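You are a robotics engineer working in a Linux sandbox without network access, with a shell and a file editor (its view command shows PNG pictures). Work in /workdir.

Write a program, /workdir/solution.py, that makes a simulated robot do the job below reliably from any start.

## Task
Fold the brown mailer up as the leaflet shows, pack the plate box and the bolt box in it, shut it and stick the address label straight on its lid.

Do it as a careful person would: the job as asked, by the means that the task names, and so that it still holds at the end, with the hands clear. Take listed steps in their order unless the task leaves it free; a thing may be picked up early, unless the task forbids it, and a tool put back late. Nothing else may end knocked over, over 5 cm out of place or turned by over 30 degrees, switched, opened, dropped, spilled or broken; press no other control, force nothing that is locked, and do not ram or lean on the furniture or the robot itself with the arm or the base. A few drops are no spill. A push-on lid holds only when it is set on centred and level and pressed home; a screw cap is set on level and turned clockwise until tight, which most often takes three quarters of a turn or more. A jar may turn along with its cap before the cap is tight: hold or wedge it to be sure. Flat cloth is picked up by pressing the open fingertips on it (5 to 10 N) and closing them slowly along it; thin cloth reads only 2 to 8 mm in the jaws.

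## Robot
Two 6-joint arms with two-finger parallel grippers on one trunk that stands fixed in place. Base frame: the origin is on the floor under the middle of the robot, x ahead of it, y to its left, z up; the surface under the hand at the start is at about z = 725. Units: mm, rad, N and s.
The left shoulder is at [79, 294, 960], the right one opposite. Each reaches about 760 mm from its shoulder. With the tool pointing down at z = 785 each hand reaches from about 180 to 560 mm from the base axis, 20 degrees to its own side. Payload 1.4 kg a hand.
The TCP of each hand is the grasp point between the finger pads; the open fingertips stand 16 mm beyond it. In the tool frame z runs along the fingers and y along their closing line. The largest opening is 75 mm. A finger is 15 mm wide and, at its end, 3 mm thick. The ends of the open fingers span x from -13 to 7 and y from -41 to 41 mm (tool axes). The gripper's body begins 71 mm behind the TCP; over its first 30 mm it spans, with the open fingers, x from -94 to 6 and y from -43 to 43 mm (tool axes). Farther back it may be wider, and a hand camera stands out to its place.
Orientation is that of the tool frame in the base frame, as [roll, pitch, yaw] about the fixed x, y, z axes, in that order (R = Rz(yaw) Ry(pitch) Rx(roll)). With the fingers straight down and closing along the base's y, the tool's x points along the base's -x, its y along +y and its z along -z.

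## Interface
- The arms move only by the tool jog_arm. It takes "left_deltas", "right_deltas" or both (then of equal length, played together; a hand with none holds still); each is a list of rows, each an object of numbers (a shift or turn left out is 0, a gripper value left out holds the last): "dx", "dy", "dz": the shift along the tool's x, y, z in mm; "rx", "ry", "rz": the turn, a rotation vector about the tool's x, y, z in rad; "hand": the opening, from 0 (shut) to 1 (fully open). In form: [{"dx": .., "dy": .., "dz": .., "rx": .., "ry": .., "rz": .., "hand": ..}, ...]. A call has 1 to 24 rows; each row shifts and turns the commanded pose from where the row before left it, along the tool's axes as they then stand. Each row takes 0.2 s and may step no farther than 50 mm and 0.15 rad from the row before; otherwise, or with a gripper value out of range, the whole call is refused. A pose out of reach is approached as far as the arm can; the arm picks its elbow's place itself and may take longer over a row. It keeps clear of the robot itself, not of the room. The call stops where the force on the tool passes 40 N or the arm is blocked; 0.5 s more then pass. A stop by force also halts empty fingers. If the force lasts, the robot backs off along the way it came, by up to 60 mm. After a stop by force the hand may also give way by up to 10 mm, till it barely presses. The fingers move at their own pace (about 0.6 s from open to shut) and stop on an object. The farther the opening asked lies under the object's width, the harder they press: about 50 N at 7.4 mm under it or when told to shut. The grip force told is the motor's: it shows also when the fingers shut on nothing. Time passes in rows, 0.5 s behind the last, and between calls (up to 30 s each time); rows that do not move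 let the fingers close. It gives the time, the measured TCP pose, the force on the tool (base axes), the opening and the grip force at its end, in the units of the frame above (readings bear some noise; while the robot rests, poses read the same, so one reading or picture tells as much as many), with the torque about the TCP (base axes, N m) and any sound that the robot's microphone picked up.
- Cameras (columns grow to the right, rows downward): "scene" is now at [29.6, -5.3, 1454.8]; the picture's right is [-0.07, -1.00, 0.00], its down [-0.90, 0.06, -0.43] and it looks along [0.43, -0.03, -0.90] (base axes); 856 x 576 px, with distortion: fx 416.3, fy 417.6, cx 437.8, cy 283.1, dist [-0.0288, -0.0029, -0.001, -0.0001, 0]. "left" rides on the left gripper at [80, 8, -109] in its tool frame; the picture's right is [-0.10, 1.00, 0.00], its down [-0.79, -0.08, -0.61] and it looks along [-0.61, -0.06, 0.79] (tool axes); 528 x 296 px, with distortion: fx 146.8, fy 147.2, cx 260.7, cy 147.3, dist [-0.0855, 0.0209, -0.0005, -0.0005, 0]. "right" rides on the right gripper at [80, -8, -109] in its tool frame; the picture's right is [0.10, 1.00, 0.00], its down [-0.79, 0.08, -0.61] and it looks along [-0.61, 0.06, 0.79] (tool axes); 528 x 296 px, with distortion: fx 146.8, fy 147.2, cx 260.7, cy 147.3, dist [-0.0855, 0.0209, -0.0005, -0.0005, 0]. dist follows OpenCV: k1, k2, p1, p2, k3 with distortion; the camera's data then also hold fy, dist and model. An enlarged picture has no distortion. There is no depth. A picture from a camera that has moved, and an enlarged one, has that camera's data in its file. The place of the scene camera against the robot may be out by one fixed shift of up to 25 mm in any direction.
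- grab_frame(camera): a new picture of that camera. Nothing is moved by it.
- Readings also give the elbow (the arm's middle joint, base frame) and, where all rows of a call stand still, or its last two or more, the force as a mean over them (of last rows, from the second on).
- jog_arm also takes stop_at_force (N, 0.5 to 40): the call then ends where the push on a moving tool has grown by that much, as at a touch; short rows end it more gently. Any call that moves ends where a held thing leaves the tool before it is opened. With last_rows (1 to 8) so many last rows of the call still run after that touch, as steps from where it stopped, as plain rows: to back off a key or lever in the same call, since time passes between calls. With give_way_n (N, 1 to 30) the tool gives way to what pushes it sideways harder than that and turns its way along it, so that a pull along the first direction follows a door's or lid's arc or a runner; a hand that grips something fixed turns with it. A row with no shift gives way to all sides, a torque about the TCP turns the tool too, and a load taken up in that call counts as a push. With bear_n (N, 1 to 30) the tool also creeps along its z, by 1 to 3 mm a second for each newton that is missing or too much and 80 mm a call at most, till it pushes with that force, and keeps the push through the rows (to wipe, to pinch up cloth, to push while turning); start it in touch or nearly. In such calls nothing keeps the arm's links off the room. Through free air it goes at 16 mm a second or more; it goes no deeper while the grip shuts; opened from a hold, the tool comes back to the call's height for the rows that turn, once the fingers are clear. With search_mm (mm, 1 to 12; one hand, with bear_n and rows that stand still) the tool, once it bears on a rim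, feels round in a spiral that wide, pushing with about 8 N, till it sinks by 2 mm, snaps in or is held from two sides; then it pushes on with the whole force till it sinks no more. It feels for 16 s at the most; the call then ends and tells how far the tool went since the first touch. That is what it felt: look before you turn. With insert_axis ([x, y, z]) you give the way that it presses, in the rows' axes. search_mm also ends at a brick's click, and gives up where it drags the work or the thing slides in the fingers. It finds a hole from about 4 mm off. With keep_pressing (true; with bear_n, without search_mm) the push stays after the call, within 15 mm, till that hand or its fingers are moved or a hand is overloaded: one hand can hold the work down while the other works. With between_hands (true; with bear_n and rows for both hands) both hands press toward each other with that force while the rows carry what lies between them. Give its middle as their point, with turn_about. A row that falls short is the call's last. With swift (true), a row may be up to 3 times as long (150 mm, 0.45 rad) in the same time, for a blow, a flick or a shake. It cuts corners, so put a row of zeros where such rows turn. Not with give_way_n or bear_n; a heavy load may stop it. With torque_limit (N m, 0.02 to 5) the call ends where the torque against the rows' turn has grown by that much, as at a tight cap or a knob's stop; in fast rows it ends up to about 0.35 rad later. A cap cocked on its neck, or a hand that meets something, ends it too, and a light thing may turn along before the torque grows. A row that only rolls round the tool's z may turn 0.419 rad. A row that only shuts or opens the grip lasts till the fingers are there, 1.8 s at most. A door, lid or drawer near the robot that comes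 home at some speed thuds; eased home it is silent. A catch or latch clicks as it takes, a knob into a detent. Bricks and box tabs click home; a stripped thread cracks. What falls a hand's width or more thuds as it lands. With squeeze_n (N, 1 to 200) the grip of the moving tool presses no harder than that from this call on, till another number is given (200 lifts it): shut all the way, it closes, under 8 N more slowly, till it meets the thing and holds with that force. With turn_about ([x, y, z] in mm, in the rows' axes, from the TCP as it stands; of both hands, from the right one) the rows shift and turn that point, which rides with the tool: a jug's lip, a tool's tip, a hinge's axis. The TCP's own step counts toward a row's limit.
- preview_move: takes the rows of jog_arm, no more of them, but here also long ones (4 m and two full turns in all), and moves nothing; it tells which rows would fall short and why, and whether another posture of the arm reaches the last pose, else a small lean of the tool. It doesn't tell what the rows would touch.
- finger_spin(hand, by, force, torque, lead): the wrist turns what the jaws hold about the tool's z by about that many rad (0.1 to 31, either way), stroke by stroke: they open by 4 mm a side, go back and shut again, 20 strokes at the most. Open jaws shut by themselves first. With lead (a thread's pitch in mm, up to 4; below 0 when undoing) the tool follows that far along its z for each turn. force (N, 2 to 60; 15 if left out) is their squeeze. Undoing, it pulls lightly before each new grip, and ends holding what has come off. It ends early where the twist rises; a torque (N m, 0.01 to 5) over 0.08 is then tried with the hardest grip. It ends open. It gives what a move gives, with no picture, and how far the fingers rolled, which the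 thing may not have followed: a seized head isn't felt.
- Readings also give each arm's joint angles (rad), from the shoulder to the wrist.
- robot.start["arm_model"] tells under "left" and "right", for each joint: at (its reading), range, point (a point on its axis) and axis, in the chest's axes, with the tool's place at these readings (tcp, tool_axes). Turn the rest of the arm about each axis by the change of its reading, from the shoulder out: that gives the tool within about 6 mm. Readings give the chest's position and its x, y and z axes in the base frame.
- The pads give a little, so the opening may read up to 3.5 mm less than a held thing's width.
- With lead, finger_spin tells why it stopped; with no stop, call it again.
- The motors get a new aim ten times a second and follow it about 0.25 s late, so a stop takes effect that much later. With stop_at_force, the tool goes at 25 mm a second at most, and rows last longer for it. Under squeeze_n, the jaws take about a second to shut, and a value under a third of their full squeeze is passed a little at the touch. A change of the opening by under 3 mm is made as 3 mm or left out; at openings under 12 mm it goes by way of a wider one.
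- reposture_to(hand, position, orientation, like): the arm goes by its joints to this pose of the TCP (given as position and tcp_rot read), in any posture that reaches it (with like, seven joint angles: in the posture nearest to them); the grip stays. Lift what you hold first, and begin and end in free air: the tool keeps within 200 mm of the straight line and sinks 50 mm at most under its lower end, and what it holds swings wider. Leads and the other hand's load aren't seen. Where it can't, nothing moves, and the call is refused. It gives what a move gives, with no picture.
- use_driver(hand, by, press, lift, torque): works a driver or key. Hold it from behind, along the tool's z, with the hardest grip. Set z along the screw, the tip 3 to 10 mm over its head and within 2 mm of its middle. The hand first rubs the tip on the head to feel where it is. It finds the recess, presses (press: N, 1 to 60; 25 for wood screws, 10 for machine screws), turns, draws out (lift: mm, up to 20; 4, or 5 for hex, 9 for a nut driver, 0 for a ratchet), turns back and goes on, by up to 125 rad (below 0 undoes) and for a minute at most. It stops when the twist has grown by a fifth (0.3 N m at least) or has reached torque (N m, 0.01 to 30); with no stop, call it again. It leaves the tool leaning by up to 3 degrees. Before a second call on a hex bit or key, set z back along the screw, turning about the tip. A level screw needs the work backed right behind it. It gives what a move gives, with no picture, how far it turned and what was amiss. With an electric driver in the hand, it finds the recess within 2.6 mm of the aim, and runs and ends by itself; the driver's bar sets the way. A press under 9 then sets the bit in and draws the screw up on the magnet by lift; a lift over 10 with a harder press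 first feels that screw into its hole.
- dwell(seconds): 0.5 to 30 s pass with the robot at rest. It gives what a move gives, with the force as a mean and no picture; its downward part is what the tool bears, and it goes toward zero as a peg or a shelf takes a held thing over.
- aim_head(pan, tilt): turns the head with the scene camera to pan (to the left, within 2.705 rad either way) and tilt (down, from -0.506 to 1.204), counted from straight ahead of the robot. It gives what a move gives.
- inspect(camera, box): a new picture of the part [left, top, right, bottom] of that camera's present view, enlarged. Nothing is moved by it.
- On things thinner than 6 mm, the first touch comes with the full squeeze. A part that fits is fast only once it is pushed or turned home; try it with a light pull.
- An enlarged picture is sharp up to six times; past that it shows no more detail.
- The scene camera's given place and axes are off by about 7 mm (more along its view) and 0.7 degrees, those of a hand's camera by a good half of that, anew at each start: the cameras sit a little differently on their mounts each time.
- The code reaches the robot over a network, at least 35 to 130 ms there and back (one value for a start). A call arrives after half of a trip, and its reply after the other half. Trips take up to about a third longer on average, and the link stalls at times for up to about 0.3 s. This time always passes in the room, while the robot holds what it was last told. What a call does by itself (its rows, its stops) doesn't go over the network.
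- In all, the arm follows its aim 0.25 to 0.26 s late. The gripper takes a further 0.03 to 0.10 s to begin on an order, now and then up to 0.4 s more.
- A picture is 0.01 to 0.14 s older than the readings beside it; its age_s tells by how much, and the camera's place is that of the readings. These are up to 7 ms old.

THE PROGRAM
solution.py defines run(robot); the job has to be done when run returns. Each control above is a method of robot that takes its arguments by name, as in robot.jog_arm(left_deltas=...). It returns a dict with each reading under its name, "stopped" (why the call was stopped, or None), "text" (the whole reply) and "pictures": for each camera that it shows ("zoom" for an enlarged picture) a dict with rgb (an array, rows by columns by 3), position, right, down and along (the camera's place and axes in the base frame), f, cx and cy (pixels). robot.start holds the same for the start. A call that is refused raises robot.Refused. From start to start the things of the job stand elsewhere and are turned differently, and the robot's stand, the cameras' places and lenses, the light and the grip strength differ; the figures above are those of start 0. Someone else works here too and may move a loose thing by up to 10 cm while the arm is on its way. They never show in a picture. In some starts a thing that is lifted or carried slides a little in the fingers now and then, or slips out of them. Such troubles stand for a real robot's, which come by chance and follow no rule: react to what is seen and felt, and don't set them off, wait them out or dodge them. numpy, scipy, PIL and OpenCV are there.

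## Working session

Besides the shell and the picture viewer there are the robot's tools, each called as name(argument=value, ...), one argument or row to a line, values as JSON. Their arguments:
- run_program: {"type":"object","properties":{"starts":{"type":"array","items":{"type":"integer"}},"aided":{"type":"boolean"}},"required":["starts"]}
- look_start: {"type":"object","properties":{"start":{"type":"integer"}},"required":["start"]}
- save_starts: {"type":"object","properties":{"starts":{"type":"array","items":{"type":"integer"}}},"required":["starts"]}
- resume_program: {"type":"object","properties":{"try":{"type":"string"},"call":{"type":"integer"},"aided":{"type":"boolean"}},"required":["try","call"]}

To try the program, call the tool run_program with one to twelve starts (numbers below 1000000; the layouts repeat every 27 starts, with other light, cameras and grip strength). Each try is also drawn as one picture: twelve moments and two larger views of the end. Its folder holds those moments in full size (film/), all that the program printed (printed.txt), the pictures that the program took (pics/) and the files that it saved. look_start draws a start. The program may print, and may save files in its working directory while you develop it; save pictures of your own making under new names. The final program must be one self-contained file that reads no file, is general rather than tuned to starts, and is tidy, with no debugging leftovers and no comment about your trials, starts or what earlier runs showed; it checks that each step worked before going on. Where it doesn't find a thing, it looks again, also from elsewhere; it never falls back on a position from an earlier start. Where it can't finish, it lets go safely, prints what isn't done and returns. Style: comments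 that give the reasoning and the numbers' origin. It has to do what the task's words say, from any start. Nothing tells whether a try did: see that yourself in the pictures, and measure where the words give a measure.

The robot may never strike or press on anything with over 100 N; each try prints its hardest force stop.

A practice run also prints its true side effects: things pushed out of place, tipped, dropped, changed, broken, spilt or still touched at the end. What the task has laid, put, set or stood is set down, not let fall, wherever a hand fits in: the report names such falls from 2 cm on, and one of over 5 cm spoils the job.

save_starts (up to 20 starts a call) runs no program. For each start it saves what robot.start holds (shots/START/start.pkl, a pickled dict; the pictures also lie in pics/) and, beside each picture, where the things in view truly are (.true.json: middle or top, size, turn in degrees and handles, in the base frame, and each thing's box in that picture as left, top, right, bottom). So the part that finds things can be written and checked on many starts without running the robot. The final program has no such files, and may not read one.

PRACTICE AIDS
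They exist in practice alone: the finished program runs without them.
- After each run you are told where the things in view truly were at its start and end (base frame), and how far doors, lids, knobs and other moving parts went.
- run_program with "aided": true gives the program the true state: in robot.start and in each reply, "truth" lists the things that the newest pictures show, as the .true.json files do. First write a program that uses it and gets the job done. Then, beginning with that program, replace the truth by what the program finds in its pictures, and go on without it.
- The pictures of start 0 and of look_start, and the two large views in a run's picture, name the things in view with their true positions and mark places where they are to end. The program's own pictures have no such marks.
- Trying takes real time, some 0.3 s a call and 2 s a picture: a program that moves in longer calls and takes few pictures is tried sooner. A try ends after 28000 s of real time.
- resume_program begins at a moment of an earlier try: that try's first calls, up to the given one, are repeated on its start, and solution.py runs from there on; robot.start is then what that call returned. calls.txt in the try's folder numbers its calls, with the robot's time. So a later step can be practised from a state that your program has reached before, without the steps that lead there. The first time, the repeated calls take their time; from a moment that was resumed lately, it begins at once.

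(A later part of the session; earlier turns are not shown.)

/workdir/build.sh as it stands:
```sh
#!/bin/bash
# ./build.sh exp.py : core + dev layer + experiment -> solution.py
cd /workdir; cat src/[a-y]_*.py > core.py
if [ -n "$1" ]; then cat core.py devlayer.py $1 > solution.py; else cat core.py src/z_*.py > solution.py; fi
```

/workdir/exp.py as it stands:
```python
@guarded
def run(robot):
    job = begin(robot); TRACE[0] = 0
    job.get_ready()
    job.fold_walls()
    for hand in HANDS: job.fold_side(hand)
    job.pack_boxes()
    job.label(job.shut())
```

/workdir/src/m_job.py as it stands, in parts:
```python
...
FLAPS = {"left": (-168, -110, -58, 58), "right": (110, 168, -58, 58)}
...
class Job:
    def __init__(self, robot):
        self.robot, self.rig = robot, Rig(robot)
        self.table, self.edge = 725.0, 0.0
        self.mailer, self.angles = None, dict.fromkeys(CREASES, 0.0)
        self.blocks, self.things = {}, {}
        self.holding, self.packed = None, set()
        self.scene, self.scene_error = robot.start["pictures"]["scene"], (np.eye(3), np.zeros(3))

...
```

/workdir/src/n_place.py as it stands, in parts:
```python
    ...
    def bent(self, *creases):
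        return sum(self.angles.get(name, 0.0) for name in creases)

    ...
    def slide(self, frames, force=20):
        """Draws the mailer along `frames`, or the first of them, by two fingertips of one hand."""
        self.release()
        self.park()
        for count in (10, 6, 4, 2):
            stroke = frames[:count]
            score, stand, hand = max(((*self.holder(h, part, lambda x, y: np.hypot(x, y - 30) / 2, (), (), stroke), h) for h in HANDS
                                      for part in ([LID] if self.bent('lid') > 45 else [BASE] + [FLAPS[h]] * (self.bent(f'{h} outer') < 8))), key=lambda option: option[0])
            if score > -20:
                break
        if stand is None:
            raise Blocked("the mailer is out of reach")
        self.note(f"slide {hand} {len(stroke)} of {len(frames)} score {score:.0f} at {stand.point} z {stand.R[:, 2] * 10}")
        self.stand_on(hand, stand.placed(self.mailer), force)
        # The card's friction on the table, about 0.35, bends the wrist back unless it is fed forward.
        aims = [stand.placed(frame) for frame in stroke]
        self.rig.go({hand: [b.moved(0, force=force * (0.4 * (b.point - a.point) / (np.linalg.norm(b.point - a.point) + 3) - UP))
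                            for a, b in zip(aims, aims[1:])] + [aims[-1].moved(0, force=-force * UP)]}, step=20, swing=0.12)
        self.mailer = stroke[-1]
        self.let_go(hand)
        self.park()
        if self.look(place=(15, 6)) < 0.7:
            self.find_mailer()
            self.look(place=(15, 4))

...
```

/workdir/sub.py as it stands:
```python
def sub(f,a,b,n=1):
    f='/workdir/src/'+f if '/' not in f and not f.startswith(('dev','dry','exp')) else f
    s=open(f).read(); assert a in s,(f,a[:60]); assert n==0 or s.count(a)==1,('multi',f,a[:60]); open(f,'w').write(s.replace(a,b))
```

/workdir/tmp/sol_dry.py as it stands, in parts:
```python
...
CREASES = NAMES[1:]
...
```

```bash
cd /workdir; python3 - <<'E'
from sub import sub
sub('n_place.py',"[FLAPS[h]] * (self.bent(f'{h} outer') < 8))","[FLAPS[h]] * int(self.bent(f'{h} outer') < 8))")
sub('m_job.py',"dict.fromkeys(CREASES, 0.0)","dict.fromkeys(CREASES, np.float64(0))")
E
grep -n "\] \* (" src/*.py | cut -c1-170; ls tmp/dryout; for i in 0 1 2 3; do echo "--- $i"; grep -vE "holder|arranged|pusher cost [0-9]{1,2} |pusher cost [12][0-9][0-9] |NEAR pick|route cost [0-9]{1,2} " tmp/dryout/$i.txt | cut -c1-130; done
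```

```text
src/a_base.py:268:    links = [joints[..., i, None, :] * (1 - t) + joints[..., i + 1, None, :] * t for i in (0, 1)]
src/d_see.py:72:        along = normals[:, None, ::-1] * (1, -1)
src/d_see.py:81:    top[:, 1:-1] = strength[:, 1:-1] * (strength[:, 1:-1] >= np.maximum(strength[:, :-2], strength[:, 2:]))
src/d_see.py:102:            out = sense * unit(b - a)[::-1] * (1, -1)
src/d_see.py:130:        hit = CHART[np.arange(len(NAMES)), cell[..., 1], cell[..., 0]] * (distance > 0)
src/d_see.py:156:        normals = along[:, ::-1] * (1, -1)
src/e_things.py:41:        normals = unit(view.project(points + rows[:, 3:6] @ self.R.T) - pixels + 1e-9)[:, ::-1] * (1, -1)
src/g_moves.py:95:        return outside(self.shape(up, over), f"{self.hand} inner", SIDE[self.hand] * (177.4 + radius), 29, behind)
src/m_job.py:180:            best = min(best, rate(best[2] * (random.random() > 0.1) + change), key=lambda option: option[0])
src/p_pack.py:18:                block = locate_thing(view, name, self.table + FEEDER[2] * (name == "label"))
0.txt
1.txt
2.txt
3.txt
4.txt
5.txt
--- 0
dry ok 379 calls 1096 s; cpu 43.2
== 5s left side come off the
   arrange from [401. -50.] -55 worth [-161.] to [475. -20.] -74 worth 25
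   slide right 6 of 6 score 19 at [-2. 19.  3.] z [ -0.   0. -10.]
== 70s right side come off th
== 118s front wall stand
== 212s lid come off the table
   arrange from [475. -20.] -74 worth [-122.] to [415.  20.] -98 worth 25
   slide left 5 of 5 score 19 at [-16.  23.   3.] z [  0.  -0. -10.]
== 289s back wall stand
   arrange from [415.  20.] -98 worth [2.] to [415. -40.] -114 worth 26
   slide left 5 of 5 score 10 at [-160.    0.    3.] z [  0.   0. -10.]
== 400s left back ear folded i
   pusher cost inf 51/13/-9 0/0/0 0/0/0 0/0/0 0/0/0 0/0/0 0/0/0 0/0/0 0/0/0 0/0/0 0/0/0 0/0/0 0/0/0 0/0/0
WARN track:1594 left margin -0.07 cmd -0.07 gap 98
WARN push_flap:1729 left margin -0.07 cmd -0.07 gap 23
== 441s left front ear folded
== 490s left side wall locked
WARN travel:1400 right margin 0.07 cmd 0.07 gap 68
   arrange from [415. -40.] -114 worth [-7.] to [430.   0.] -106 worth 26
== 575s right back ear folded
== 610s right front ear folded
== 657s right side wall locked
== 722s plate box packed
   grip plate box (0, 0, 0, 180) [25. 17. 36.]
== 755s bolt box packed
   grip bolt box (0, 0, 20, 180) [24. 17.  7.]
== 783s left wing folded in
   arrange from [430.   0.] -106 worth [-182.] to [370.  20.] -98 worth 26
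== 830s right wing folded in
   arrange from [370.  20.] -98 worth [-30.] to [370. -40.] -90 worth 26
   label grips 12:-1/-15/0 12:1/15/0 12:1/15/180 12:-1/-15/180 12:1/30/180 12:-1/-30/0
   arrange from [370. -40.] -90 worth [-184. -184. -184. -184. -184.] to [415. -20.] -66 worth 25
== 889s tuck folded
== 931s lid shut
--- 1
dry ok 373 calls 1071 s; cpu 49.8
== 6s left side come off the
== 50s right side come off th
   arrange from [348.  35.] -107 worth [-201.] to [340.  40.] -82 worth 17
   slide left 5 of 5 score 20 at [-1. 25.  3.] z [ -0.  -0. -10.]
== 114s front wall stand
   arrange from [340.  40.] -82 worth [-156.  -87.] to [400.  40.] -98 worth 11
   slide left 5 of 5 score 20 at [-1. 25.  3.] z [ -0.  -0. -10.]
WARN pry:1625 left margin 0.51 cmd -0.03 gap 73
WARN pry:1620 left margin 0.54 cmd 0.01 gap 135
== 220s lid come off the table
   arrange from [400.  40.] -98 worth [-81.] to [340.  40.] -98 worth 26
   slide left 5 of 5 score 20 at [-1. 25.  3.] z [ -0.  -0. -10.]
== 286s back wall stand
   arrange from [340.  40.] -98 worth [-136.] to [400.  40.] -98 worth 14
   slide left 5 of 5 score 20 at [-1. 25.  3.] z [ -0.  -0. -10.]
== 394s left back ear folded i
== 438s left front ear folded
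== 490s left side wall locked
   arrange from [400.  40.] -98 worth [-68.] to [430. 120.] -82 worth 26
== 573s right back ear folded
== 612s right front ear folded
== 654s right side wall locked
== 722s plate box packed
   grip plate box (0, 180, 0, 0) [25. 17. 36.]
== 757s bolt box packed
   grip bolt box (-30, 0, 20, 180) [-35.  22.  11.]
WARN travel:1400 left margin -0.31 cmd -0.31 gap 488
WARN settle:480 left margin -0.31 cmd -0.31 gap 488
WARN pick:1875 left margin -0.23 cmd -0.23 gap 499
WARN pick:1876 left margin -0.20 cmd -0.20 gap 502
WARN pick:1882 left margin -0.25 cmd -0.25 gap 495
   travel left attempt 230 lack 0 need 4
WARN travel:1400 left margin -0.22 cmd -0.22 gap 442
== 788s left wing folded in
== 810s right wing folded in
   arrange from [430. 120.] -82 worth [-320.] to [340.  40.] -74 worth 26
   label grips 12:1/15/0 12:1/15/180 12:-1/-15/0 12:-1/-15/180 12:1/30/180 12:-1/-30/0
   arrange from [340.  40.] -74 worth [-120. -181. -192. -179. -162.] to [400.  20.] -58 worth 26
== 872s tuck folded
== 916s lid shut
NEAR pry right feeder -3 1625
--- 2
dry ok 389 calls 1150 s; cpu 46.5
== 5s left side come off the
   arrange from [465.  60.] -48 worth [-37.] to [355.  60.] -122 worth 24
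   route cost 886 space 3
   slide left 10 of 10 score 20 at [-1. 25.  3.] z [ -0.  -0. -10.]
== 77s right side come off th
   arrange from [355.  60.] -122 worth [-264.] to [430.  60.] -50 worth 25
   route cost 948 space 4
   slide left 10 of 10 score 20 at [-1. 25.  3.] z [ -0.  -0. -10.]
== 149s front wall stand
   arrange from [430.  60.] -50 worth [ -80. -214.] to [475.  40.] -50 worth 20
   slide left 4 of 4 score 20 at [-1. 25.  3.] z [  0.   0. -10.]
WARN travel:1400 left margin 0.26 cmd 0.26 gap 11
WARN pry:1604 left margin 0.91 cmd 0.91 gap 12
WARN pry:1607 left margin 0.91 cmd 0.68 gap 13
WARN pry:1625 left margin 0.70 cmd 0.02 gap 65
WARN pry:1620 left margin 0.72 cmd 0.04 gap 71
WARN pry:1627 left margin 0.70 cmd 0.70 gap 5
== 265s lid come off the table
   arrange from [475.  40.] -50 worth [-161.] to [430.  60.] -50 worth 26
   slide left 4 of 4 score 20 at [-1. 25.  3.] z [ -0.  -0. -10.]
== 333s back wall stand
   arrange from [430.  60.] -50 worth [-92.] to [475.  40.] -50 worth 15
   slide left 4 of 4 score 20 at [-1. 25.  3.] z [ -0.  -0. -10.]
   arrange from [475.  40.] -50 worth [-23.] to [505. -60.] -66 worth 26
   slide right 7 of 7 score 7 at [ -1. -25.   3.] z [  0.   2. -10.]
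== 474s left back ear folded i
== 524s left front ear folded
WARN let_go:1462 right margin -0.01 cmd -0.01 gap 493
WARN travel:1400 right margin 0.08 cmd 0.08 gap 504
== 578s left side wall locked
   arrange from [505. -60.] -66 worth [-320.] to [475. 160.] -74 worth 24
== 664s right back ear folded
   pusher cost inf 0/0/0 0/0/0 0/0/0 0/0/0 0/0/0 0/0/0 0/0/0 0/0/0 0/0/0 0/0/0 0/0/0 0/0/0 0/0/0 0/0/0
WARN travel:1400 right margin -3.41 cmd -3.41 gap 126
WARN push_flap:1726 right margin -3.24 cmd -3.24 gap 133
WARN track:1594 right margin -2.66 cmd -2.66 gap 71
WARN track:1594 right margin -2.07 cmd -2.07 gap 80
WARN track:1594 right margin -2.12 cmd -2.12 gap 53
WARN track:1594 right margin -2.79 cmd -2.79 gap 46
WARN track:1594 right margin -3.06 cmd -3.06 gap 50
WARN push_flap:1729 right margin -3.41 cmd -3.41 gap 47
WARN travel:1400 right margin -0.17 cmd -0.17 gap 155
== 700s right front ear folded
== 743s right side wall locked
== 814s plate box packed
   grip plate box (0, 180, 0, 0) [25. 17. 36.]
== 853s bolt box packed
   grip bolt box (-20, 0, -20, 180) [17. 27.  7.]
== 881s left wing folded in
== 903s right wing folded in
   arrange from [475. 160.] -74 worth [-320.] to [340.  80.] -74 worth 13
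   label grips 12:1/15/0 12:-1/-15/0 12:1/30/0 12:-1/-30/0 11:-1/0/0 11:1/0/0
   arrange from [340.  80.] -74 worth [-120. -192.  -71. -150. -199.] to [415. 100.] -66 worth 26
== 969s tuck folded
== 1008s lid shut
--- 3
dry ok 383 calls 1107 s; cpu 47.2
== 6s left side come off the
   arrange from [317. -15.] 141 worth [-320.] to [340.  20.] -106 worth 26
   slide right 10 of 14 score 20 at [-1. 25.  3.] z [  0.   0. -10.]
== 73s right side come off th
   arrange from [318. -36.] 219 worth [-320.] to [370. -40.] -82 worth 25
   slide left 8 of 8 score 20 at [-1. 25.  3.] z [ -0.  -0. -10.]
== 139s front wall stand
   arrange from [370. -40.] 278 worth [-67. -66.] to [460. -40.] -74 worth 17
   slide right 6 of 6 score 20 at [-2. 23.  3.] z [ -0.  -0. -10.]
   arrange from [460. -40.] 286 worth [ -32. -320.] to [340. -40.] -106 worth 17
   slide right 7 of 7 score 19 at [14. 23.  3.] z [ -0.  -0. -10.]
== 274s lid come off the table
== 329s back wall stand
   arrange from [340. -40.] 254 worth [-9.] to [415. -60.] -90 worth 26
   slide left 6 of 6 score 7 at [-46. -25.   3.] z [  0.   2. -10.]
== 443s left back ear folded i
== 490s left front ear folded
== 540s left side wall locked
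   arrange from [415. -60.] 270 worth [-68.] to [415.  40.] -90 worth 26
== 619s right back ear folded
== 653s right front ear folded
== 695s right side wall locked
== 762s plate box packed
   grip plate box (0, 0, 0, 180) [25. 17. 36.]
== 796s bolt box packed
   grip bolt box (-10, 180, 10, 0) [-2. 28.  5.]
== 827s left wing folded in
== 850s right wing folded in
   arrange from [415.  40.] 270 worth [-103.] to [370. -40.] -90 worth 26
   label grips 12:-1/-15/180 12:1/15/0 12:-1/-15/0 12:-1/-30/0 11:-1/0/0 11:-1/0/180
   arrange from [370. -40.] 270 worth [-184. -184. -184. -184. -184.] to [430.  40.] -58 worth 26
== 910s tuck folded
== 953s lid shut
WARN travel:1400 right margin 0.06 cmd 0.06 gap 503
```

```bash
cd /workdir; ./build.sh exp.py
```

```text
(no output)
```

run_program(
  starts=[10,7,14,17],
  aided=true,
)

```text
start 10: the program ran to its end; ended at 1239 s after 544 calls; force stops 0; side effects: none; picture: runs/103_start10/film.png
truly, at the start (base frame, mm): brown mailer middle [394.0, 21.0, 726.0], turned -90.0 degrees; plate box middle [336.0, 366.0, 735.0], turned -179.0 degrees; brown mailer inside top [398.0, 21.0, 728.0], turned -90.0 degrees; bolt box middle [536.0, 351.0, 734.0], turned 176.0 degrees; address label middle [570.0, -256.0, 800.0], turned -124.0 degrees; brown mailer left inner wall middle [394.0, 230.0, 726.0], turned to 0.0 degrees (shut 90.0, open 0.0); brown mailer left wall top middle [394.0, 196.0, 726.0], turned to 0.0 degrees (shut 90.0, open 0.0); brown mailer left outer wall middle [394.0, 161.0, 726.0], turned to 0.0 degrees (shut 90.0, open 0.0); brown mailer right front ear middle [302.0, -111.0, 726.0], turned to -0.0 degrees (shut 90.0, open 0.0); brown mailer front wall middle [301.0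, 21.0, 726.0], turned to 0.0 degrees (shut 90.0, open 0.0); brown mailer left front ear middle [302.0, 153.0, 726.0], turned to -0.0 degrees (shut 90.0, open 0.0); brown mailer left back ear middle [486.0, 153.0, 726.0], turned to 0.0 degrees (shut 90.0, open 0.0); brown mailer right outer wall middle [394.0, -119.0, 726.0], turned to 0.0 degrees (shut 90.0, open 0.0); brown mailer right wall top middle [393.0, -154.0, 726.0], turned to 0.0 degrees (shut 90.0, open 0.0); brown mailer right inner wall middle [393.0, -188.0, 726.0], turned to 0.0 degrees (shut 90.0, open 0.0); brown mailer right back ear middle [485.0, -112.0, 726.0], turned to 0.0 degrees (shut 90.0, open 0.0)
truly, at the end (base frame, mm): brown mailer middle [405.0, 140.0, 726.0], turned -135.0 degrees; plate box middle [453.0, 141.0, 738.0], turned 48.0 degrees; bolt box middle [381.0, 143.0, 737.0], turned 45.0 degrees; address label middle [570.0, -256.0, 800.0], turned -124.0 degrees; brown mailer tuck flap middle [361.0, 184.0, 833.0], turned to 74.4 degrees (shut 90.0, open 0.0); brown mailer left lid wing middle [471.0, 212.0, 802.0], turned to 88.3 degrees (shut 90.0, open 0.0); brown mailer front wall middle [362.0, 183.0, 758.0], turned to 91.0 degrees (shut 90.0, open 0.0); brown mailer left wall top middle [480.0, 214.0, 790.0], turned to 84.7 degrees (shut 90.0, open 0.0); brown mailer lid middle [412.0, 134.0, 821.0], turned to 57.1 degrees (shut 90.0, open 0.0); brown mailer left inner wall middle [477.0, 212.0, 759.0], turned to 94.7 degrees (shut 90.0, open 0.0); brown mailer left outer wall middle [482.0, 217.0, 758.0], turned to 89.6 degrees (shut 90.0, open 0.0); brown mailer right lid wing middle [334.0, 74.0, 802.0], turned to 88.3 degrees (shut 90.0, open 0.0); brown mailer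 right wall top middle [331.0, 65.0, 790.0], turned to 85.4 degrees (shut 90.0, open 0.0); brown mailer back wall middle [448.0, 97.0, 758.0], turned to 91.2 degrees (shut 90.0, open 0.0); brown mailer right inner wall middle [334.0, 68.0, 759.0], turned to 93.9 degrees (shut 90.0, open 0.0); label feeder middle [608.0, -281.0, 762.0], turned -124.0 degrees
truly, parts that move: brown mailer left inner wall turns from 90 (shut) to 0 (open) degrees: 0 at the start, -0.6 to 125.8 on the way, 94.7 at the end; brown mailer left wall top turns from 90 (shut) to 0 (open) degrees: 0 at the start, 0 to 85.9 on the way, 84.7 at the end; brown mailer left outer wall turns from 90 (shut) to 0 (open) degrees: 0 at the start, -1 to 90.4 on the way, 89.6 at the end; brown mailer right front ear turns from 90 (shut) to 0 (open) degrees: -0 at the start, -76.6 to 156.4 on the way, 89.6 at the end; brown mailer front wall turns from 90 (shut) to 0 (open) degrees: 0 at the start, 0 to 160.5 on the way, 91 at the end; brown mailer left front ear turns from 90 (shut) to 0 (open) degrees: -0 at the start, -76.6 to 149.5 on the way, 89.6 at the end; brown mailer left back ear turns from 90 (shut) to 0 (open) degrees: 0 at the start, -3.1 to 158.2 on the way, 89.6 at the end; brown mailer right outer wall turns from 90 (shut) to 0 (open) degrees: 0 at the start, -0.1 to 90.6 on the way, 89.6 at the end

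start 7: the program ran to its end; ended at 581 s after 252 calls; force stops 2, the hardest at 40 N; side effects: none; picture: runs/103_start7/film.png
truly, at the start (base frame, mm): brown mailer middle [437.0, 90.0, 726.0], turned -67.0 degrees; plate box middle [495.0, 412.0, 735.0], turned -18.0 degrees; brown mailer inside top [440.0, 91.0, 728.0], turned -67.0 degrees; bolt box middle [454.0, 582.0, 734.0], turned -170.0 degrees; address label middle [572.0, -272.0, 800.0], turned -60.0 degrees; brown mailer front wall middle [351.0, 53.0, 726.0], turned to 0.0 degrees (shut 90.0, open 0.0); brown mailer left inner wall middle [355.0, 282.0, 726.0], turned to 0.0 degrees (shut 90.0, open 0.0); brown mailer right front ear middle [404.0, -68.0, 726.0], turned to -0.0 degrees (shut 90.0, open 0.0); brown mailer left wall top middle [368.0, 251.0, 726.0], turned to 0.0 degrees (shut 90.0, open 0.0); brown mailer left back ear middle [469.0, 248.0, 726.0], turned to 0.0 degrees (shut 90.0, open 0.0); brown mailer left outer wall middle [382.0, 218.0, 726.0], turned to 0.0 degrees (shut 90.0, open 0.0); brown mailer right outer wall middle [492.0, -39.0, 726.0], turned to 0.0 degrees (shut 90.0, open 0.0); brown mailer left front ear middle [300.0, 175.0, 726.0], turned to -0.0 degrees (shut 90.0, open 0.0); brown mailer right wall top middle [505.0, -71.0, 726.0], turned to 0.0 degrees (shut 90.0, open 0.0); brown mailer left lid wing middle [560.0, 273.0, 726.0], turned to 0.0 degrees (shut 90.0, open 0.0); brown mailer right inner wall middle [519.0, -103.0, 726.0], turned to 0.0 degrees (shut 90.0, open 0.0)
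truly, at the end (base frame, mm): brown mailer middle [490.0, 68.0, 727.0], turned -68.0 degrees; plate box middle [495.0, 412.0, 735.0], turned -18.0 degrees; brown mailer inside top [494.0, 69.0, 728.0], turned -68.0 degrees; bolt box middle [454.0, 582.0, 734.0], turned -170.0 degrees; address label middle [572.0, -272.0, 800.0], turned -60.0 degrees; brown mailer left inner wall middle [413.0, 260.0, 737.0], turned to 19.2 degrees (shut 90.0, open 0.0); brown mailer left wall top middle [425.0, 230.0, 727.0], turned to 0.1 degrees (shut 90.0, open 0.0); brown mailer left front ear middle [366.0, 161.0, 750.0], turned to 0.0 degrees (shut 90.0, open 0.0); brown mailer left outer wall middle [438.0, 198.0, 727.0], turned to 0.0 degrees (shut 90.0, open 0.0); brown mailer left back ear middle [526.0, 225.0, 727.0], turned to 0.1 degrees (shut 90.0, open 0.0); label feeder middle [611.0, -249.0, 762.0], turned -60.0 degrees; brown mailer right front ear middle [464.0, -85.0, 750.0], turned to 0.0 degrees (shut 90.0, open 0.0); brown mailer left lid wing middle [618.0, 249.0, 727.0], turned to 0.0 degrees (shut 90.0, open 0.0); brown mailer front wall middle [415.0, 38.0, 750.0], turned to 49.8 degrees (shut 90.0, open 0.0); brown mailer right inner wall middle [568.0, -125.0, 735.0], turned to 16.2 degrees (shut 90.0, open 0.0)
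truly, parts that move: brown mailer front wall turns from 90 (shut) to 0 (open) degrees: 0 at the start, 0 to 106.6 on the way, 49.8 at the end; brown mailer left inner wall turns from 90 (shut) to 0 (open) degrees: 0 at the start, -0.1 to 48.1 on the way, 19.2 at the end; brown mailer right front ear turns from 90 (shut) to 0 (open) degrees: -0 at the start, -0 to -0 on the way, 0 at the end; brown mailer left wall top turns from 90 (shut) to 0 (open) degrees: 0 at the start, 0 to 12.3 on the way, 0.1 at the end; brown mailer left back ear turns from 90 (shut) to 0 (open) degrees: 0 at the start, 0 to 0.1 on the way, 0.1 at the end; brown mailer left outer wall turns from 90 (shut) to 0 (open) degrees: 0 at the start, -0.1 to 0.1 on the way, 0 at the end; brown mailer right outer wall turns from 90 (shut) to 0 (open) degrees: 0 at the start, -0.1 to 0.1 on the way, 0.1 at the end; brown mailer left front ear turns from 90 (shut) to 0 (open) degrees: -0 at the start, -0 to -0 on the way, 0 at the end

start 14: the program ran to its end; ended at 623 s after 332 calls; force stops 1, the hardest at 41 N; side effects: none; picture: runs/103_start14/film.png
truly, at the start (base frame, mm): brown mailer middle [375.0, 160.0, 726.0], turned -98.0 degrees; plate box middle [307.0, 452.0, 735.0], turned 3.0 degrees; brown mailer inside top [379.0, 160.0, 728.0], turned -98.0 degrees; bolt box middle [545.0, 425.0, 734.0], turned 74.0 degrees; address label middle [398.0, -221.0, 800.0], turned -76.0 degrees; brown mailer right front ear middle [264.0, 43.0, 726.0], turned to -0.0 degrees (shut 90.0, open 0.0); brown mailer right wall top middle [349.0, -13.0, 726.0], turned to 0.0 degrees (shut 90.0, open 0.0); brown mailer right outer wall middle [354.0, 22.0, 726.0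], turned to 0.0 degrees (shut 90.0, open 0.0); brown mailer right inner wall middle [344.0, -46.0, 726.0], turned to 0.0 degrees (shut 90.0, open 0.0); brown mailer left front ear middle [303.0, 305.0, 726.0], turned to -0.0 degrees (shut 90.0, open 0.0); brown mailer front wall middle [283.0, 174.0, 726.0], turned to 0.0 degrees (shut 90.0, open 0.0); brown mailer right back ear middle [446.0, 16.0, 726.0], turned to 0.0 degrees (shut 90.0, open 0.0); brown mailer left outer wall middle [395.0, 299.0, 726.0], turned to 0.0 degrees (shut 90.0, open 0.0); brown mailer left wall top middle [400.0, 333.0, 726.0], turned to 0.0 degrees (shut 90.0, open 0.0); brown mailer left inner wall middle [406.0, 367.0, 726.0], turned to 0.0 degrees (shut 90.0, open 0.0); brown mailer back wall middle [467.0, 147.0, 726.0], turned to -0.0 degrees (shut 90.0, open 0.0)
truly, at the end (base frame, mm): brown mailer middle [343.0, 137.0, 726.0], turned -89.0 degrees; plate box middle [307.0, 452.0, 735.0], turned 3.0 degrees; brown mailer inside top [347.0, 137.0, 728.0], turned -89.0 degrees; bolt box middle [545.0, 425.0, 734.0], turned 74.0 degrees; address label middle [399.0, -264.0, 800.0], turned -56.0 degrees; brown mailer left inner wall middle [340.0, 345.0, 735.0], turned to 16.3 degrees (shut 90.0, open 0.0); brown mailer left wall top middle [340.0, 312.0, 727.0], turned to 0.1 degrees (shut 90.0, open 0.0); brown mailer left outer wall middle [341.0, 277.0, 727.0], turned to 0.0 degrees (shut 90.0, open 0.0); brown mailer left front ear middle [249.0, 268.0, 727.0], turned to 0.0 degrees (shut 90.0, open 0.0); label feeder middle [437.0, -239.0, 762.0], turned -56.0 degrees; brown mailer left back ear middle [433.0, 271.0, 727.0], turned to 0.0 degrees (shut 90.0, open 0.0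); brown mailer front wall middle [250.0, 136.0, 727.0], turned to 0.0 degrees (shut 90.0, open 0.0); brown mailer left lid wing middle [526.0, 260.0, 727.0], turned to 0.0 degrees (shut 90.0, open 0.0); brown mailer back wall middle [436.0, 138.0, 727.0], turned to 0.0 degrees (shut 90.0, open 0.0); brown mailer right inner wall middle [346.0, -72.0, 727.0], turned to 0.3 degrees (shut 90.0, open 0.0); brown mailer lid middle [527.0, 139.0, 727.0], turned to -0.0 degrees (shut 90.0, open 0.0)
truly, parts that move: brown mailer right front ear turns from 90 (shut) to 0 (open) degrees: -0 at the start, -0 to -0 on the way, 0 at the end; brown mailer right wall top turns from 90 (shut) to 0 (open) degrees: 0 at the start, -0.3 to 0.5 on the way, -0.3 at the end; brown mailer right outer wall turns from 90 (shut) to 0 (open) degrees: 0 at the start, 0 to 0 on the way, 0 at the end; brown mailer right inner wall turns from 90 (shut) to 0 (open) degrees: 0 at the start, 0 to 0.3 on the way, 0.3 at the end; brown mailer left front ear turns from 90 (shut) to 0 (open) degrees: -0 at the start, -0 to -0 on the way, 0 at the end; brown mailer front wall turns from 90 (shut) to 0 (open) degrees: 0 at the start, 0 to 0 on the way, 0 at the end; brown mailer right back ear turns from 90 (shut) to 0 (open) degrees: 0 at the start, 0 to 0.1 on the way, 0.1 at the end; brown mailer left outer wall turns from 90 (shut) to 0 (open) degrees: 0 at the start, -0.1 to 0 on the way, 0 at the end

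start 17: the program ran to its end; ended at 658 s after 324 calls; force stops 0; side effects: none; picture: runs/103_start17/film.png
truly, at the start (base frame, mm): brown mailer middle [379.0, 53.0, 726.0], turned -71.0 degrees; plate box middle [469.0, 461.0, 735.0], turned -67.0 degrees; brown mailer inside top [382.0, 54.0, 728.0], turned -71.0 degrees; bolt box middle [589.0, 329.0, 734.0], turned -70.0 degrees; address label middle [538.0, -384.0, 800.0], turned -126.0 degrees; brown mailer front wall middle [291.0, 23.0, 726.0], turned to 0.0 degrees (shut 90.0, open 0.0); brown mailer right front ear middle [335.0, -102.0, 726.0], turned to -0.0 degrees (shut 90.0, open 0.0); brown mailer right outer wall middle [424.0, -80.0, 726.0], turned to 0.0 degrees (shut 90.0, open 0.0); brown mailer right wall top middle [435.0, -113.0, 726.0], turned to 0.0 degrees (shut 90.0, open 0.0); brown mailer left front ear middle [249.0, 148.0, 726.0], turned to -0.0 degrees (shut 90.0, open 0.0); brown mailer right inner wall middle [446.0, -145.0, 726.0], turned to 0.0 degrees (shut 90.0, open 0.0); brown mailer back wall middle [467.0, 83.0, 726.0], turned to -0.0 degrees (shut 90.0, open 0.0); brown mailer left outer wall middle [333.0, 185.0, 726.0], turned to 0.0 degrees (shut 90.0, open 0.0); brown mailer right back ear middle [508.0, -43.0, 726.0], turned to 0.0 degrees (shut 90.0, open 0.0); brown mailer left wall top middle [322.0, 218.0, 726.0], turned to 0.0 degrees (shut 90.0, open 0.0); brown mailer left back ear middle [422.0, 208.0, 726.0], turned to 0.0 degrees (shut 90.0, open 0.0)
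truly, at the end (base frame, mm): brown mailer middle [374.0, -24.0, 727.0], turned -70.0 degrees; plate box middle [469.0, 461.0, 735.0], turned -67.0 degrees; brown mailer inside top [378.0, -22.0, 728.0], turned -70.0 degrees; bolt box middle [589.0, 329.0, 734.0], turned -70.0 degrees; address label middle [538.0, -384.0, 800.0], turned -126.0 degrees; brown mailer right front ear middle [333.0, -179.0, 727.0], turned to 0.0 degrees (shut 90.0, open 0.0); brown mailer left inner wall middle [303.0, 173.0, 727.0], turned to -0.0 degrees (shut 90.0, open 0.0); brown mailer right inner wall middle [446.0, -220.0, 727.0], turned to -0.0 degrees (shut 90.0, open 0.0); brown mailer right wall top middle [434.0, -188.0, 727.0], turned to -0.0 degrees (shut 90.0, open 0.0); label feeder middle [574.0, -411.0, 762.0], turned -126.0 degrees; brown mailer left wall top middle [314.0, 141.0, 727.0], turned to -0.0 degrees (shut 90.0, open 0.0); brown mailer right outer wall middle [422.0, -155.0, 727.0], turned to 0.0 degrees (shut 90.0, open 0.0); brown mailer left outer wall middle [326.0, 108.0, 727.0], turned to 0.0 degrees (shut 90.0, open 0.0); brown mailer left back ear middle [415.0, 132.0, 727.0], turned to 0.0 degrees (shut 90.0, open 0.0); brown mailer left lid wing middle [507.0, 153.0, 727.0], turned to 0.0 degrees (shut 90.0, open 0.0); brown mailer left front ear middle [243.0, 69.0, 727.0], turned to 0.0 degrees (shut 90.0, open 0.0)
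truly, parts that move: brown mailer front wall turns from 90 (shut) to 0 (open) degrees: 0 at the start, 0 to 0 on the way, 0 at the end; brown mailer right front ear turns from 90 (shut) to 0 (open) degrees: -0 at the start, -0 to -0 on the way, 0 at the end; brown mailer right outer wall turns from 90 (shut) to 0 (open) degrees: 0 at the start, 0 to 0.1 on the way, 0 at the end; brown mailer right wall top turns from 90 (shut) to 0 (open) degrees: 0 at the start, 0 to 0 on the way, -0 at the end; brown mailer left front ear turns from 90 (shut) to 0 (open) degrees: -0 at the start, -0 to -0 on the way, 0 at the end; brown mailer right inner wall turns from 90 (shut) to 0 (open) degrees: 0 at the start, 0 to 0 on the way, -0 at the end; brown mailer back wall turns from 90 (shut) to 0 (open) degrees: -0 at the start, -0 to -0 on the way, -0 at the end; brown mailer left outer wall turns from 90 (shut) to 0 (open) degrees: 0 at the start, 0 to 0 on the way, 0 at the end
```

```bash
cd /workdir; X='survey|calibrated|arranged|look share 0.[89]|route cost [0-9]{1,2} ' W=150 ./L 140 103_start10
```

```text
 find 0.90 [386 33 725.] -90
 true/seen | err [-6 6.] 0.4
== 113s left side come off the
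 holder right free 127 apart 24 at [55 0 3.] z [ -0 -0 -10.] x [-5 -9 0.]
 true/seen Linner=18/9 Ltop=0/9! | err [-6 6.] 0.4
== 163s right side come off th
 holder left free 73 apart 28 at [-65 0 3.] z [ 0 -0 -10.] x [ 5 -9 0.]
 true/seen Rinner=18/9! Rtop=0/9! | err [-6 6.] 0.4
== 212s front wall stand
 arrange from [388 27.] -90 worth [-82 -76.] to [460 20.] -98 worth 26
 slide left 5 of 5 score 20 at [-1 23 3.] z [ 0 -0 -10.]
 true/seen Rinner=18/9! Rtop=0/9! | err [-5 6.] 0.5
 holder left free 45 apart 13 at [-61 50 3.] z [ -0 -0 -10.] x [ -0 -10 0.]
 true/seen Lfe=-43/-43 Rfe=-43/-44 Rtop=0/9! | err [-5 6.] 0.3
== 317s lid come off the table
 arrange from [441 16.] -90 worth [-18.] to [415 20.] -90 worth 26
 slide left 4 of 4 score 20 at [-5 34 3.] z [ 0 -0 -10.]
 true/seen Rtop=0/9! | err [-6 6.] 0.3
 holder right free 27 apart 24 at [74 12 3.] z [ -2 -1 -10.] x [-8 -5 2.]
 true/seen Rtop=0/9! | err [-5 6.] 0.4
== 395s back wall stand
 holder right free 7 apart 39 at [ -1 -25 3.] z [ 0 2 -10.] x [ -0 -10 -2.]
 holder right free -1 apart 211 at [148 -19 3.] z [-4 0 -9.] x [-9 0 4.]
 true/seen Lwing=5/6 | err [-5 7.] 0.1
== 477s left back ear folded i
 holder right free 18 apart 416 at [148 -19 3.] z [ -0 0 -10.] x [-10 0 0.]
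 pusher cost 23 0/52/-84 0/52/-84 0/52/-84 0/52/-84 0/52/-84 0/52/-84 16/52/-67 16/52/-67 16/52/-67 33/52/-51 33/52/-51 49/52/-35 49/52/-35 49/52/-35
 true/seen back=66/67 front=95/95 Lbe=93/93 | err [-5 6.] 0.1
== 517s left front ear folded 
 pusher cost 88 138/26/-42 120/39/-35 120/39/-35 100/39/-33 100/39/-33 100/39/-33 83/26/-34 55/26/-26 28/26/-35 28/26/-35 0/26/-43 0/26/-43 0/26/-43 0
 true/seen front=86/85 Lfe=88/87 | err [-5 6.] 1.0
== 553s back wall has sunk
 pusher cost 19 14/65/-62 0/65/-76 0/65/-76 0/65/-76 0/65/-76
 true/seen back=78/79 | err [-5 6.] 1.0
== 579s left side wall locked
 holder right free 18 apart 13 at [ 59 -25 3.] z [ 0 2 -10.] x [ -0 -10 -2.]
 true/seen | err [-5 7.] 1.0
639s heard: click, click
 true/seen back=87/88 Lbe=90/93 Linner=95/97 Louter=90/90 Ltop=86/82 | err [-4 6.] 0.5
 arrange from [432 17.] -90 worth [-4.] to [430 20.] -98 worth 26
 true/seen | err [-5 6.] 0.2
== 660s right back ear folded 
 pusher cost 196 160/39/-67 180/39/-66 164/52/-70 147/52/-86 147/52/-103 147/52/-117 131/52/-133 131/52/-133 131/52/-133 131/52/-133 131/52/-133 131/5
 true/seen Rbe=96/87 | err [-4 6.] 0.2
== 690s right front ear folded
 pusher cost 112 103/13/-17 83/26/-16 100/39/-14 100/39/-14 100/39/-14 115/52/-12 115/52/-12 131/52/-18 147/52/-33 164/52/-47 164/52/-47 164/52/-47 16
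 true/seen Rfe=92/96 | err [-5 6.] 0.1
== 725s right side wall locked
 true/seen | err [-5 6.] 0.1
751s stopped in row 3 (right hand): the held thing left the tool
769s heard: click, click
 true/seen Rbe=90/88 Rinner=93/97 Router=90/90 Rtop=88/82 | err [-4 6.] 0.5
== 784s plate box packed
 grip plate box (0, 180, 0, 0) [25 8 34.]
 hover [-24 21 -0.] -0.2 share 0.94
 held [ -7 0 143.] [ -5 6 142.] [-0 3 -1.] share 1.00
 true/seen | err [-5 7.] 0.4
== 832s bolt box packed
 arrange from [436 8.] -96 worth [ -74 -1 -36 7 -21 -235.] to [415 0.] -66 worth 26
 look share 0.79 moved [4 2.] -1.1
 true/seen | err [-5 6.] 0.9
 grip bolt box (-10, 180, 10, 0) [26 23 25.]
 hover [14 29 -0.] -0.0 share 1.00
 held [155 0 128.] [172 8 150.] [ 0 -1 -1.] share 0.88
 look share 0.78 moved [ 0 -1.] 0.1
 true/seen | err [-4 6.] 1.0
== 905s left wing folded in
 arrange from [418 -3.] -67 worth [-108.] to [415 0.] -98 worth 26
 true/seen | err [-5 6.] 0.7
 true/seen Lwing=85/86 | err [-5 6.] 0.3
== 957s right wing folded in
 arrange from [417 3.] -96 worth [-23.] to [400 -40.] -90 worth 25
 look share 0.79 moved [-6 3.] 1.4
 true/seen | err [-5 6.] 0.4
 true/seen Rwing=85/85 | err [-6 6.] 0.8
 label grips 12:1/15/0 12:1/30/0 11:1/0/0 11:1/45/0 10:-1/15/0 10:-1/30/0
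 arrange from [402 -34.] -88 worth [-137 -113 -127 -73 -143.] to [430 -40.] -66 worth 24
 look share 0.79 moved [-2 -3.] -0.6
 true/seen | err [-4 7.] 0.4
== 1029s tuck folded
 look share 0.77 moved [0 0.] 0.1
 true/seen lid=2/-2 | err [-4 6.] 0.5
== 1069s lid shut
 look share 0.13 moved [ 2 11.] 2.1
 true/seen Rwing=88/86 | err [-21 -50.] 24.5
 find 0.61 [459 20 725.] -89
 true/seen | err [-6 6.] 0.3
== 1116s lid shut RETRY
 look share 0.02 moved [ 4 -9.] -0.5
 true/seen lid=55/27! tuck=74/90! | err [ 30 -55.] 19.8
 find 0.54 [407 77 725.] -109
 look share 0.70 moved [0 1.] -0.2
 true/seen | err [-6 6.] 0.1
== 1174s lid shut RETRY
 look share 0.04 moved [-10 -6.] -2.0
 true/seen front=91/81! lid=57/31! tuck=74/90! | err [ 1 -53.] 24.1
 find 0.25 [390 146 725.] -131
 look share 0.64 moved [-5 13.] -3.5
 true/seen front=91/75! | err [-2 1.] 0.6
CRASH GiveUp('the lid is not shut') run:2366 shut:2156 ensure:2075
SNAP 25 1236s crash: Lbe=90 Lfe=90 Linner=95 Louter=90 Ltop=85 Lwing=88 Rfe=90 Rwing=88 front=91 lid=57 tuck=74 | [405.0, 140.0 -135
END real 1613s cpu 61s sim 1236s calls 544
```

```bash
cd /workdir; for s in 7 14 17; do echo "---- $s"; X='survey|arranged|look share 0.[89]|route cost [0-9]{1,2} ' W=170 ./L 60 103_start$s; done
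```

```text
---- 7
440s stops so far: 1, the hardest at 40 N
444s stops so far: 1, the hardest at 40 N
448s stops so far: 1, the hardest at 40 N
 true/seen front=12/10 Linner=19/10! Ltop=0/10! | err [-10 4.] -0.2
== 448s front wall stand RETRY
 holder right free 7 apart 5 at [59 29 3.] z [ 0 6 -8.] x [-0 -8 -6.]
454s stops so far: 1, the hardest at 40 N
458s stops so far: 1, the hardest at 40 N
463s stops so far: 1, the hardest at 40 N
467s stops so far: 1, the hardest at 40 N
468s stops so far: 1, the hardest at 40 N
471s stops so far: 1, the hardest at 40 N
474s stops so far: 1, the hardest at 40 N
474s stops so far: 1, the hardest at 40 N
480s stops so far: 1, the hardest at 40 N
483s stops so far: 1, the hardest at 40 N
484s stops so far: 1, the hardest at 40 N
486s stops so far: 1, the hardest at 40 N
487s stops so far: 1, the hardest at 40 N
490s stops so far: 1, the hardest at 40 N
491s stops so far: 1, the hardest at 40 N
493s stops so far: 1, the hardest at 40 N
496s stops so far: 1, the hardest at 40 N
499s stops so far: 2, the hardest at 40 N stopped in row 12 (left hand): the force on the tool passed its limit at 40 N (the readings are from after the stop)
 BLOCKED the front wall does not stand: stopped in row 12 (left hand): the force on the tool passed its limit at 40 N (the readings are from after the stop)
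502s stops so far: 2, the hardest at 40 N
504s stops so far: 2, the hardest at 40 N
508s stops so far: 2, the hardest at 40 N
513s stops so far: 2, the hardest at 40 N
 true/seen front=27/27 Linner=19/10! Ltop=0/10! | err [-11 4.] 0.1
== 513s front wall stand RETRY
 holder right free 7 apart 5 at [59 29 3.] z [ 0 6 -8.] x [-0 -8 -6.]
519s stops so far: 2, the hardest at 40 N
522s stops so far: 2, the hardest at 40 N
528s stops so far: 2, the hardest at 40 N
532s stops so far: 2, the hardest at 40 N
533s stops so far: 2, the hardest at 40 N
535s stops so far: 2, the hardest at 40 N
538s stops so far: 2, the hardest at 40 N
539s stops so far: 2, the hardest at 40 N
543s stops so far: 2, the hardest at 40 N
546s stops so far: 2, the hardest at 40 N
547s stops so far: 2, the hardest at 40 N
549s stops so far: 2, the hardest at 40 N
551s stops so far: 2, the hardest at 40 N
554s stops so far: 2, the hardest at 40 N
555s stops so far: 2, the hardest at 40 N
557s stops so far: 2, the hardest at 40 N
559s stops so far: 2, the hardest at 40 N
563s stops so far: 2, the hardest at 40 N
565s stops so far: 3, the hardest at 40 N stopped in row 7 (right hand): the arm was blocked (hand on something outside)
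 BLOCKED the front wall does not stand: stopped in row 7 (right hand): the arm was blocked (hand on something outside)
568s stops so far: 3, the hardest at 40 N
571s stops so far: 3, the hardest at 40 N
575s stops so far: 3, the hardest at 40 N
579s stops so far: 3, the hardest at 40 N
 true/seen front=50/51 Linner=19/10! Ltop=0/9! | err [-10 4.] -0.0
CRASH GiveUp('the front wall does not stand') run:2363 fold_walls:2116 ensure:2075
SNAP 5 579s crash: Linner=19 Rinner=16 front=50 | [490.0, 68.0 -68
END real 566s cpu 22s sim 579s calls 252
---- 14
 look share 0.26 moved [2 2.] -13.9
 true/seen | err [-2 1.] 1.1
 find 0.91 [346 138 725.] -89
 true/seen | err [0 1.] 0.0
 arrange from [344 138.] -89 worth [-21.] to [340 140.] -74 worth 26
 slide left 4 of 4 score 20 at [-1 25 3.] z [ -0 -0 -10.]
 look share 0.32 moved [2 3.] -14.5
 true/seen | err [-1 2.] 0.5
 find 0.91 [345 138 725.] -89
 true/seen | err [-0 1.] 0.1
 arrange from [344 138.] -89 worth [-21.] to [340 140.] -74 worth 26
 slide left 4 of 4 score 20 at [-1 25 3.] z [ -0 -0 -10.]
 look share 0.37 moved [2 3.] -14.8
 true/seen | err [-0 2.] 0.2
 find 0.92 [345 138 725.] -89
 true/seen | err [-0 1.] 0.1
 holder left free 58 apart 21 at [-76 -23 3.] z [ 0 -0 -10.] x [ 9 -5 0.]
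463s right hand out of reach, approached as far as the arm can: row 4 (row 4: the arm would meet the robot's body; short by 6.0 mm and 0.017 rad)
 BLOCKED the right side does not come off the table: a pose is out of reach
465s right hand out of reach, approached as far as the arm can: row 5 (row 5: the arm would meet the robot's body; short by 5.0 mm and 0.0 rad)
 true/seen | err [-0 1.] 0.9
== 478s right side come off th RETRY
 arrange from [342 134.] -89 worth [-30.] to [340 140.] -74 worth 26
 slide left 4 of 4 score 20 at [-1 25 3.] z [ -0 -0 -10.]
 true/seen | err [-1 1.] 0.0
 arrange from [341 135.] -89 worth [-28.] to [340 140.] -74 worth 26
 slide left 4 of 4 score 20 at [-1 25 3.] z [ -0 -0 -10.]
 look share 0.17 moved [ 1 -7.] -10.6
 true/seen | err [-8 1.] 4.4
 find 0.85 [347 137 725.] -89
 true/seen | err [-1 0.] 0.1
 arrange from [341 136.] -89 worth [-28.] to [340 140.] -74 worth 26
 slide left 4 of 4 score 20 at [-1 25 3.] z [ -0 -0 -10.]
 true/seen | err [-1 1.] 0.1
 arrange from [341 137.] -89 worth [-28.] to [340 140.] -74 worth 26
 slide left 4 of 4 score 20 at [-1 25 3.] z [ -0 -0 -10.]
 true/seen | err [-1 1.] 0.1
 arrange from [341 138.] -89 worth [-28.] to [340 140.] -74 worth 26
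 slide left 4 of 4 score 20 at [-1 25 3.] z [ -0 -0 -10.]
 true/seen | err [-1 1.] 0.2
 arrange from [341 138.] -89 worth [-27.] to [340 140.] -74 worth 26
 slide left 4 of 4 score 20 at [-1 25 3.] z [ -0 -0 -10.]
 true/seen | err [-1 1.] 0.2
 arrange from [341 139.] -89 worth [-27.] to [340 140.] -74 worth 26
 slide left 4 of 4 score 20 at [-1 25 3.] z [ -0 -0 -10.]
 true/seen | err [-1 1.] 0.2
 arrange from [341 139.] -89 worth [-26.] to [340 140.] -74 worth 26
 slide left 4 of 4 score 20 at [-1 25 3.] z [ -0 -0 -10.]
 true/seen | err [-1 1.] 0.3
 holder left free 57 apart 21 at [-76 -23 3.] z [ 0 -0 -10.] x [ 9 -5 0.]
610s stops so far: 1, the hardest at 41 N stopped in row 10 (right hand): the force on the tool passed its limit at 41 N (the readings are from after the stop)
 BLOCKED the right side does not come off the table: stopped in row 10 (right hand): the force on the tool passed its limit at 41 N (the readings are from after the stop)
613s stops so far: 1, the hardest at 41 N
616s stops so far: 1, the hardest at 41 N
620s stops so far: 1, the hardest at 41 N
623s stops so far: 1, the hardest at 41 N
 true/seen | err [-1 1.] 0.2
CRASH GiveUp('the right side does not come off the table') run:2363 fold_walls:2114 ensure:2075
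SNAP 4 623s crash: Linner=16 | [343.0, 137.0 -89
END real 589s cpu 38s sim 623s calls 332
---- 17
456s left hand out of reach, approached as far as the arm can: row 13 (row 13: the arm would meet the robot's body; short by 21.0 mm and 0.035 rad)
 BLOCKED the left side does not come off the table: a pose is out of reach
 true/seen | err [ 5 -1.] 0.1
== 469s left side come off the RETRY
 arrange from [378 -19.] -70 worth [-154.] to [400 -20.] -90 worth 26
 slide left 5 of 5 score 20 at [-1 25 3.] z [ -0 -0 -10.]
 look share 0.07 moved [-7 -1.] 5.8
 true/seen | err [26 5.] -14.2
 find 0.68 [377 -19 725.] -70
 true/seen | err [ 5 -2.] 0.1
 arrange from [378 -20.] -70 worth [-153.] to [400 -20.] -90 worth 26
 slide left 5 of 5 score 20 at [-1 25 3.] z [ -0 -0 -10.]
 look share 0.07 moved [-6 1.] 6.2
 true/seen | err [27 5.] -13.8
 find 0.68 [378 -20 725.] -70
 true/seen | err [ 5 -1.] 0.2
 arrange from [379 -20.] -70 worth [-152.] to [400 -20.] -90 worth 26
 slide left 5 of 5 score 20 at [-1 25 3.] z [ -0 -0 -10.]
 look share 0.07 moved [-5 -1.] 5.8
 true/seen | err [24 4.] -14.2
 find 0.69 [378 -20 725.] -70
 true/seen | err [ 4 -2.] 0.2
 arrange from [379 -21.] -70 worth [-151.] to [400 -20.] -90 worth 26
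 slide left 5 of 5 score 20 at [-1 25 3.] z [ -0 -0 -10.]
 look share 0.06 moved [-5 1.] 5.7
 true/seen | err [26 5.] -14.3
 find 0.70 [379 -21 725.] -70
 true/seen | err [ 5 -1.] 0.2
 arrange from [380 -21.] -70 worth [-150.] to [400 -20.] -90 worth 26
 slide left 5 of 5 score 20 at [-1 25 3.] z [ -0 -0 -10.]
 look share 0.07 moved [-5 0.] 5.8
 true/seen | err [25 5.] -14.2
 find 0.68 [379 -21 725.] -70
 true/seen | err [ 5 -2.] 0.3
 arrange from [380 -22.] -70 worth [-149.] to [400 -20.] -90 worth 26
 slide left 5 of 5 score 20 at [-1 25 3.] z [ -0 -0 -10.]
 look share 0.07 moved [-5 0.] 6.0
 true/seen | err [25 5.] -14.0
 find 0.69 [379 -21 725.] -70
 true/seen | err [ 5 -2.] 0.3
 arrange from [380 -22.] -70 worth [-149.] to [400 -20.] -90 worth 26
 slide left 5 of 5 score 20 at [-1 25 3.] z [ -0 -0 -10.]
 look share 0.07 moved [-4 0.] 6.0
 true/seen | err [24 5.] -14.0
 find 0.68 [380 -22 725.] -70
 true/seen | err [ 5 -1.] 0.3
 arrange from [381 -22.] -70 worth [-148.] to [400 -20.] -90 worth 26
 slide left 5 of 5 score 20 at [-1 25 3.] z [ -0 -0 -10.]
 look share 0.06 moved [-4 1.] 5.9
 true/seen | err [25 5.] -14.1
 find 0.69 [380 -22 725.] -70
 true/seen | err [ 5 -2.] 0.3
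 holder right free 165 apart 13 at [ 74 -23 3.] z [ -0 -0 -10.] x [-9 -5 0.]
646s left hand out of reach, approached as far as the arm can: row 4 (row 4: the arm would meet the robot's body; short by 8.0 mm and 0.017 rad)
 BLOCKED the left side does not come off the table: a pose is out of reach
647s left hand out of reach, approached as far as the arm can: row 4 (row 4: the arm would meet the robot's body; short by 12.0 mm and 0.0 rad)
 true/seen | err [ 5 -1.] 0.2
CRASH GiveUp('the left side does not come off the table') run:2363 fold_walls:2114 ensure:2075
SNAP 3 657s crash: | [374.0, -24.0 -70
END real 611s cpu 44s sim 657s calls 324
```

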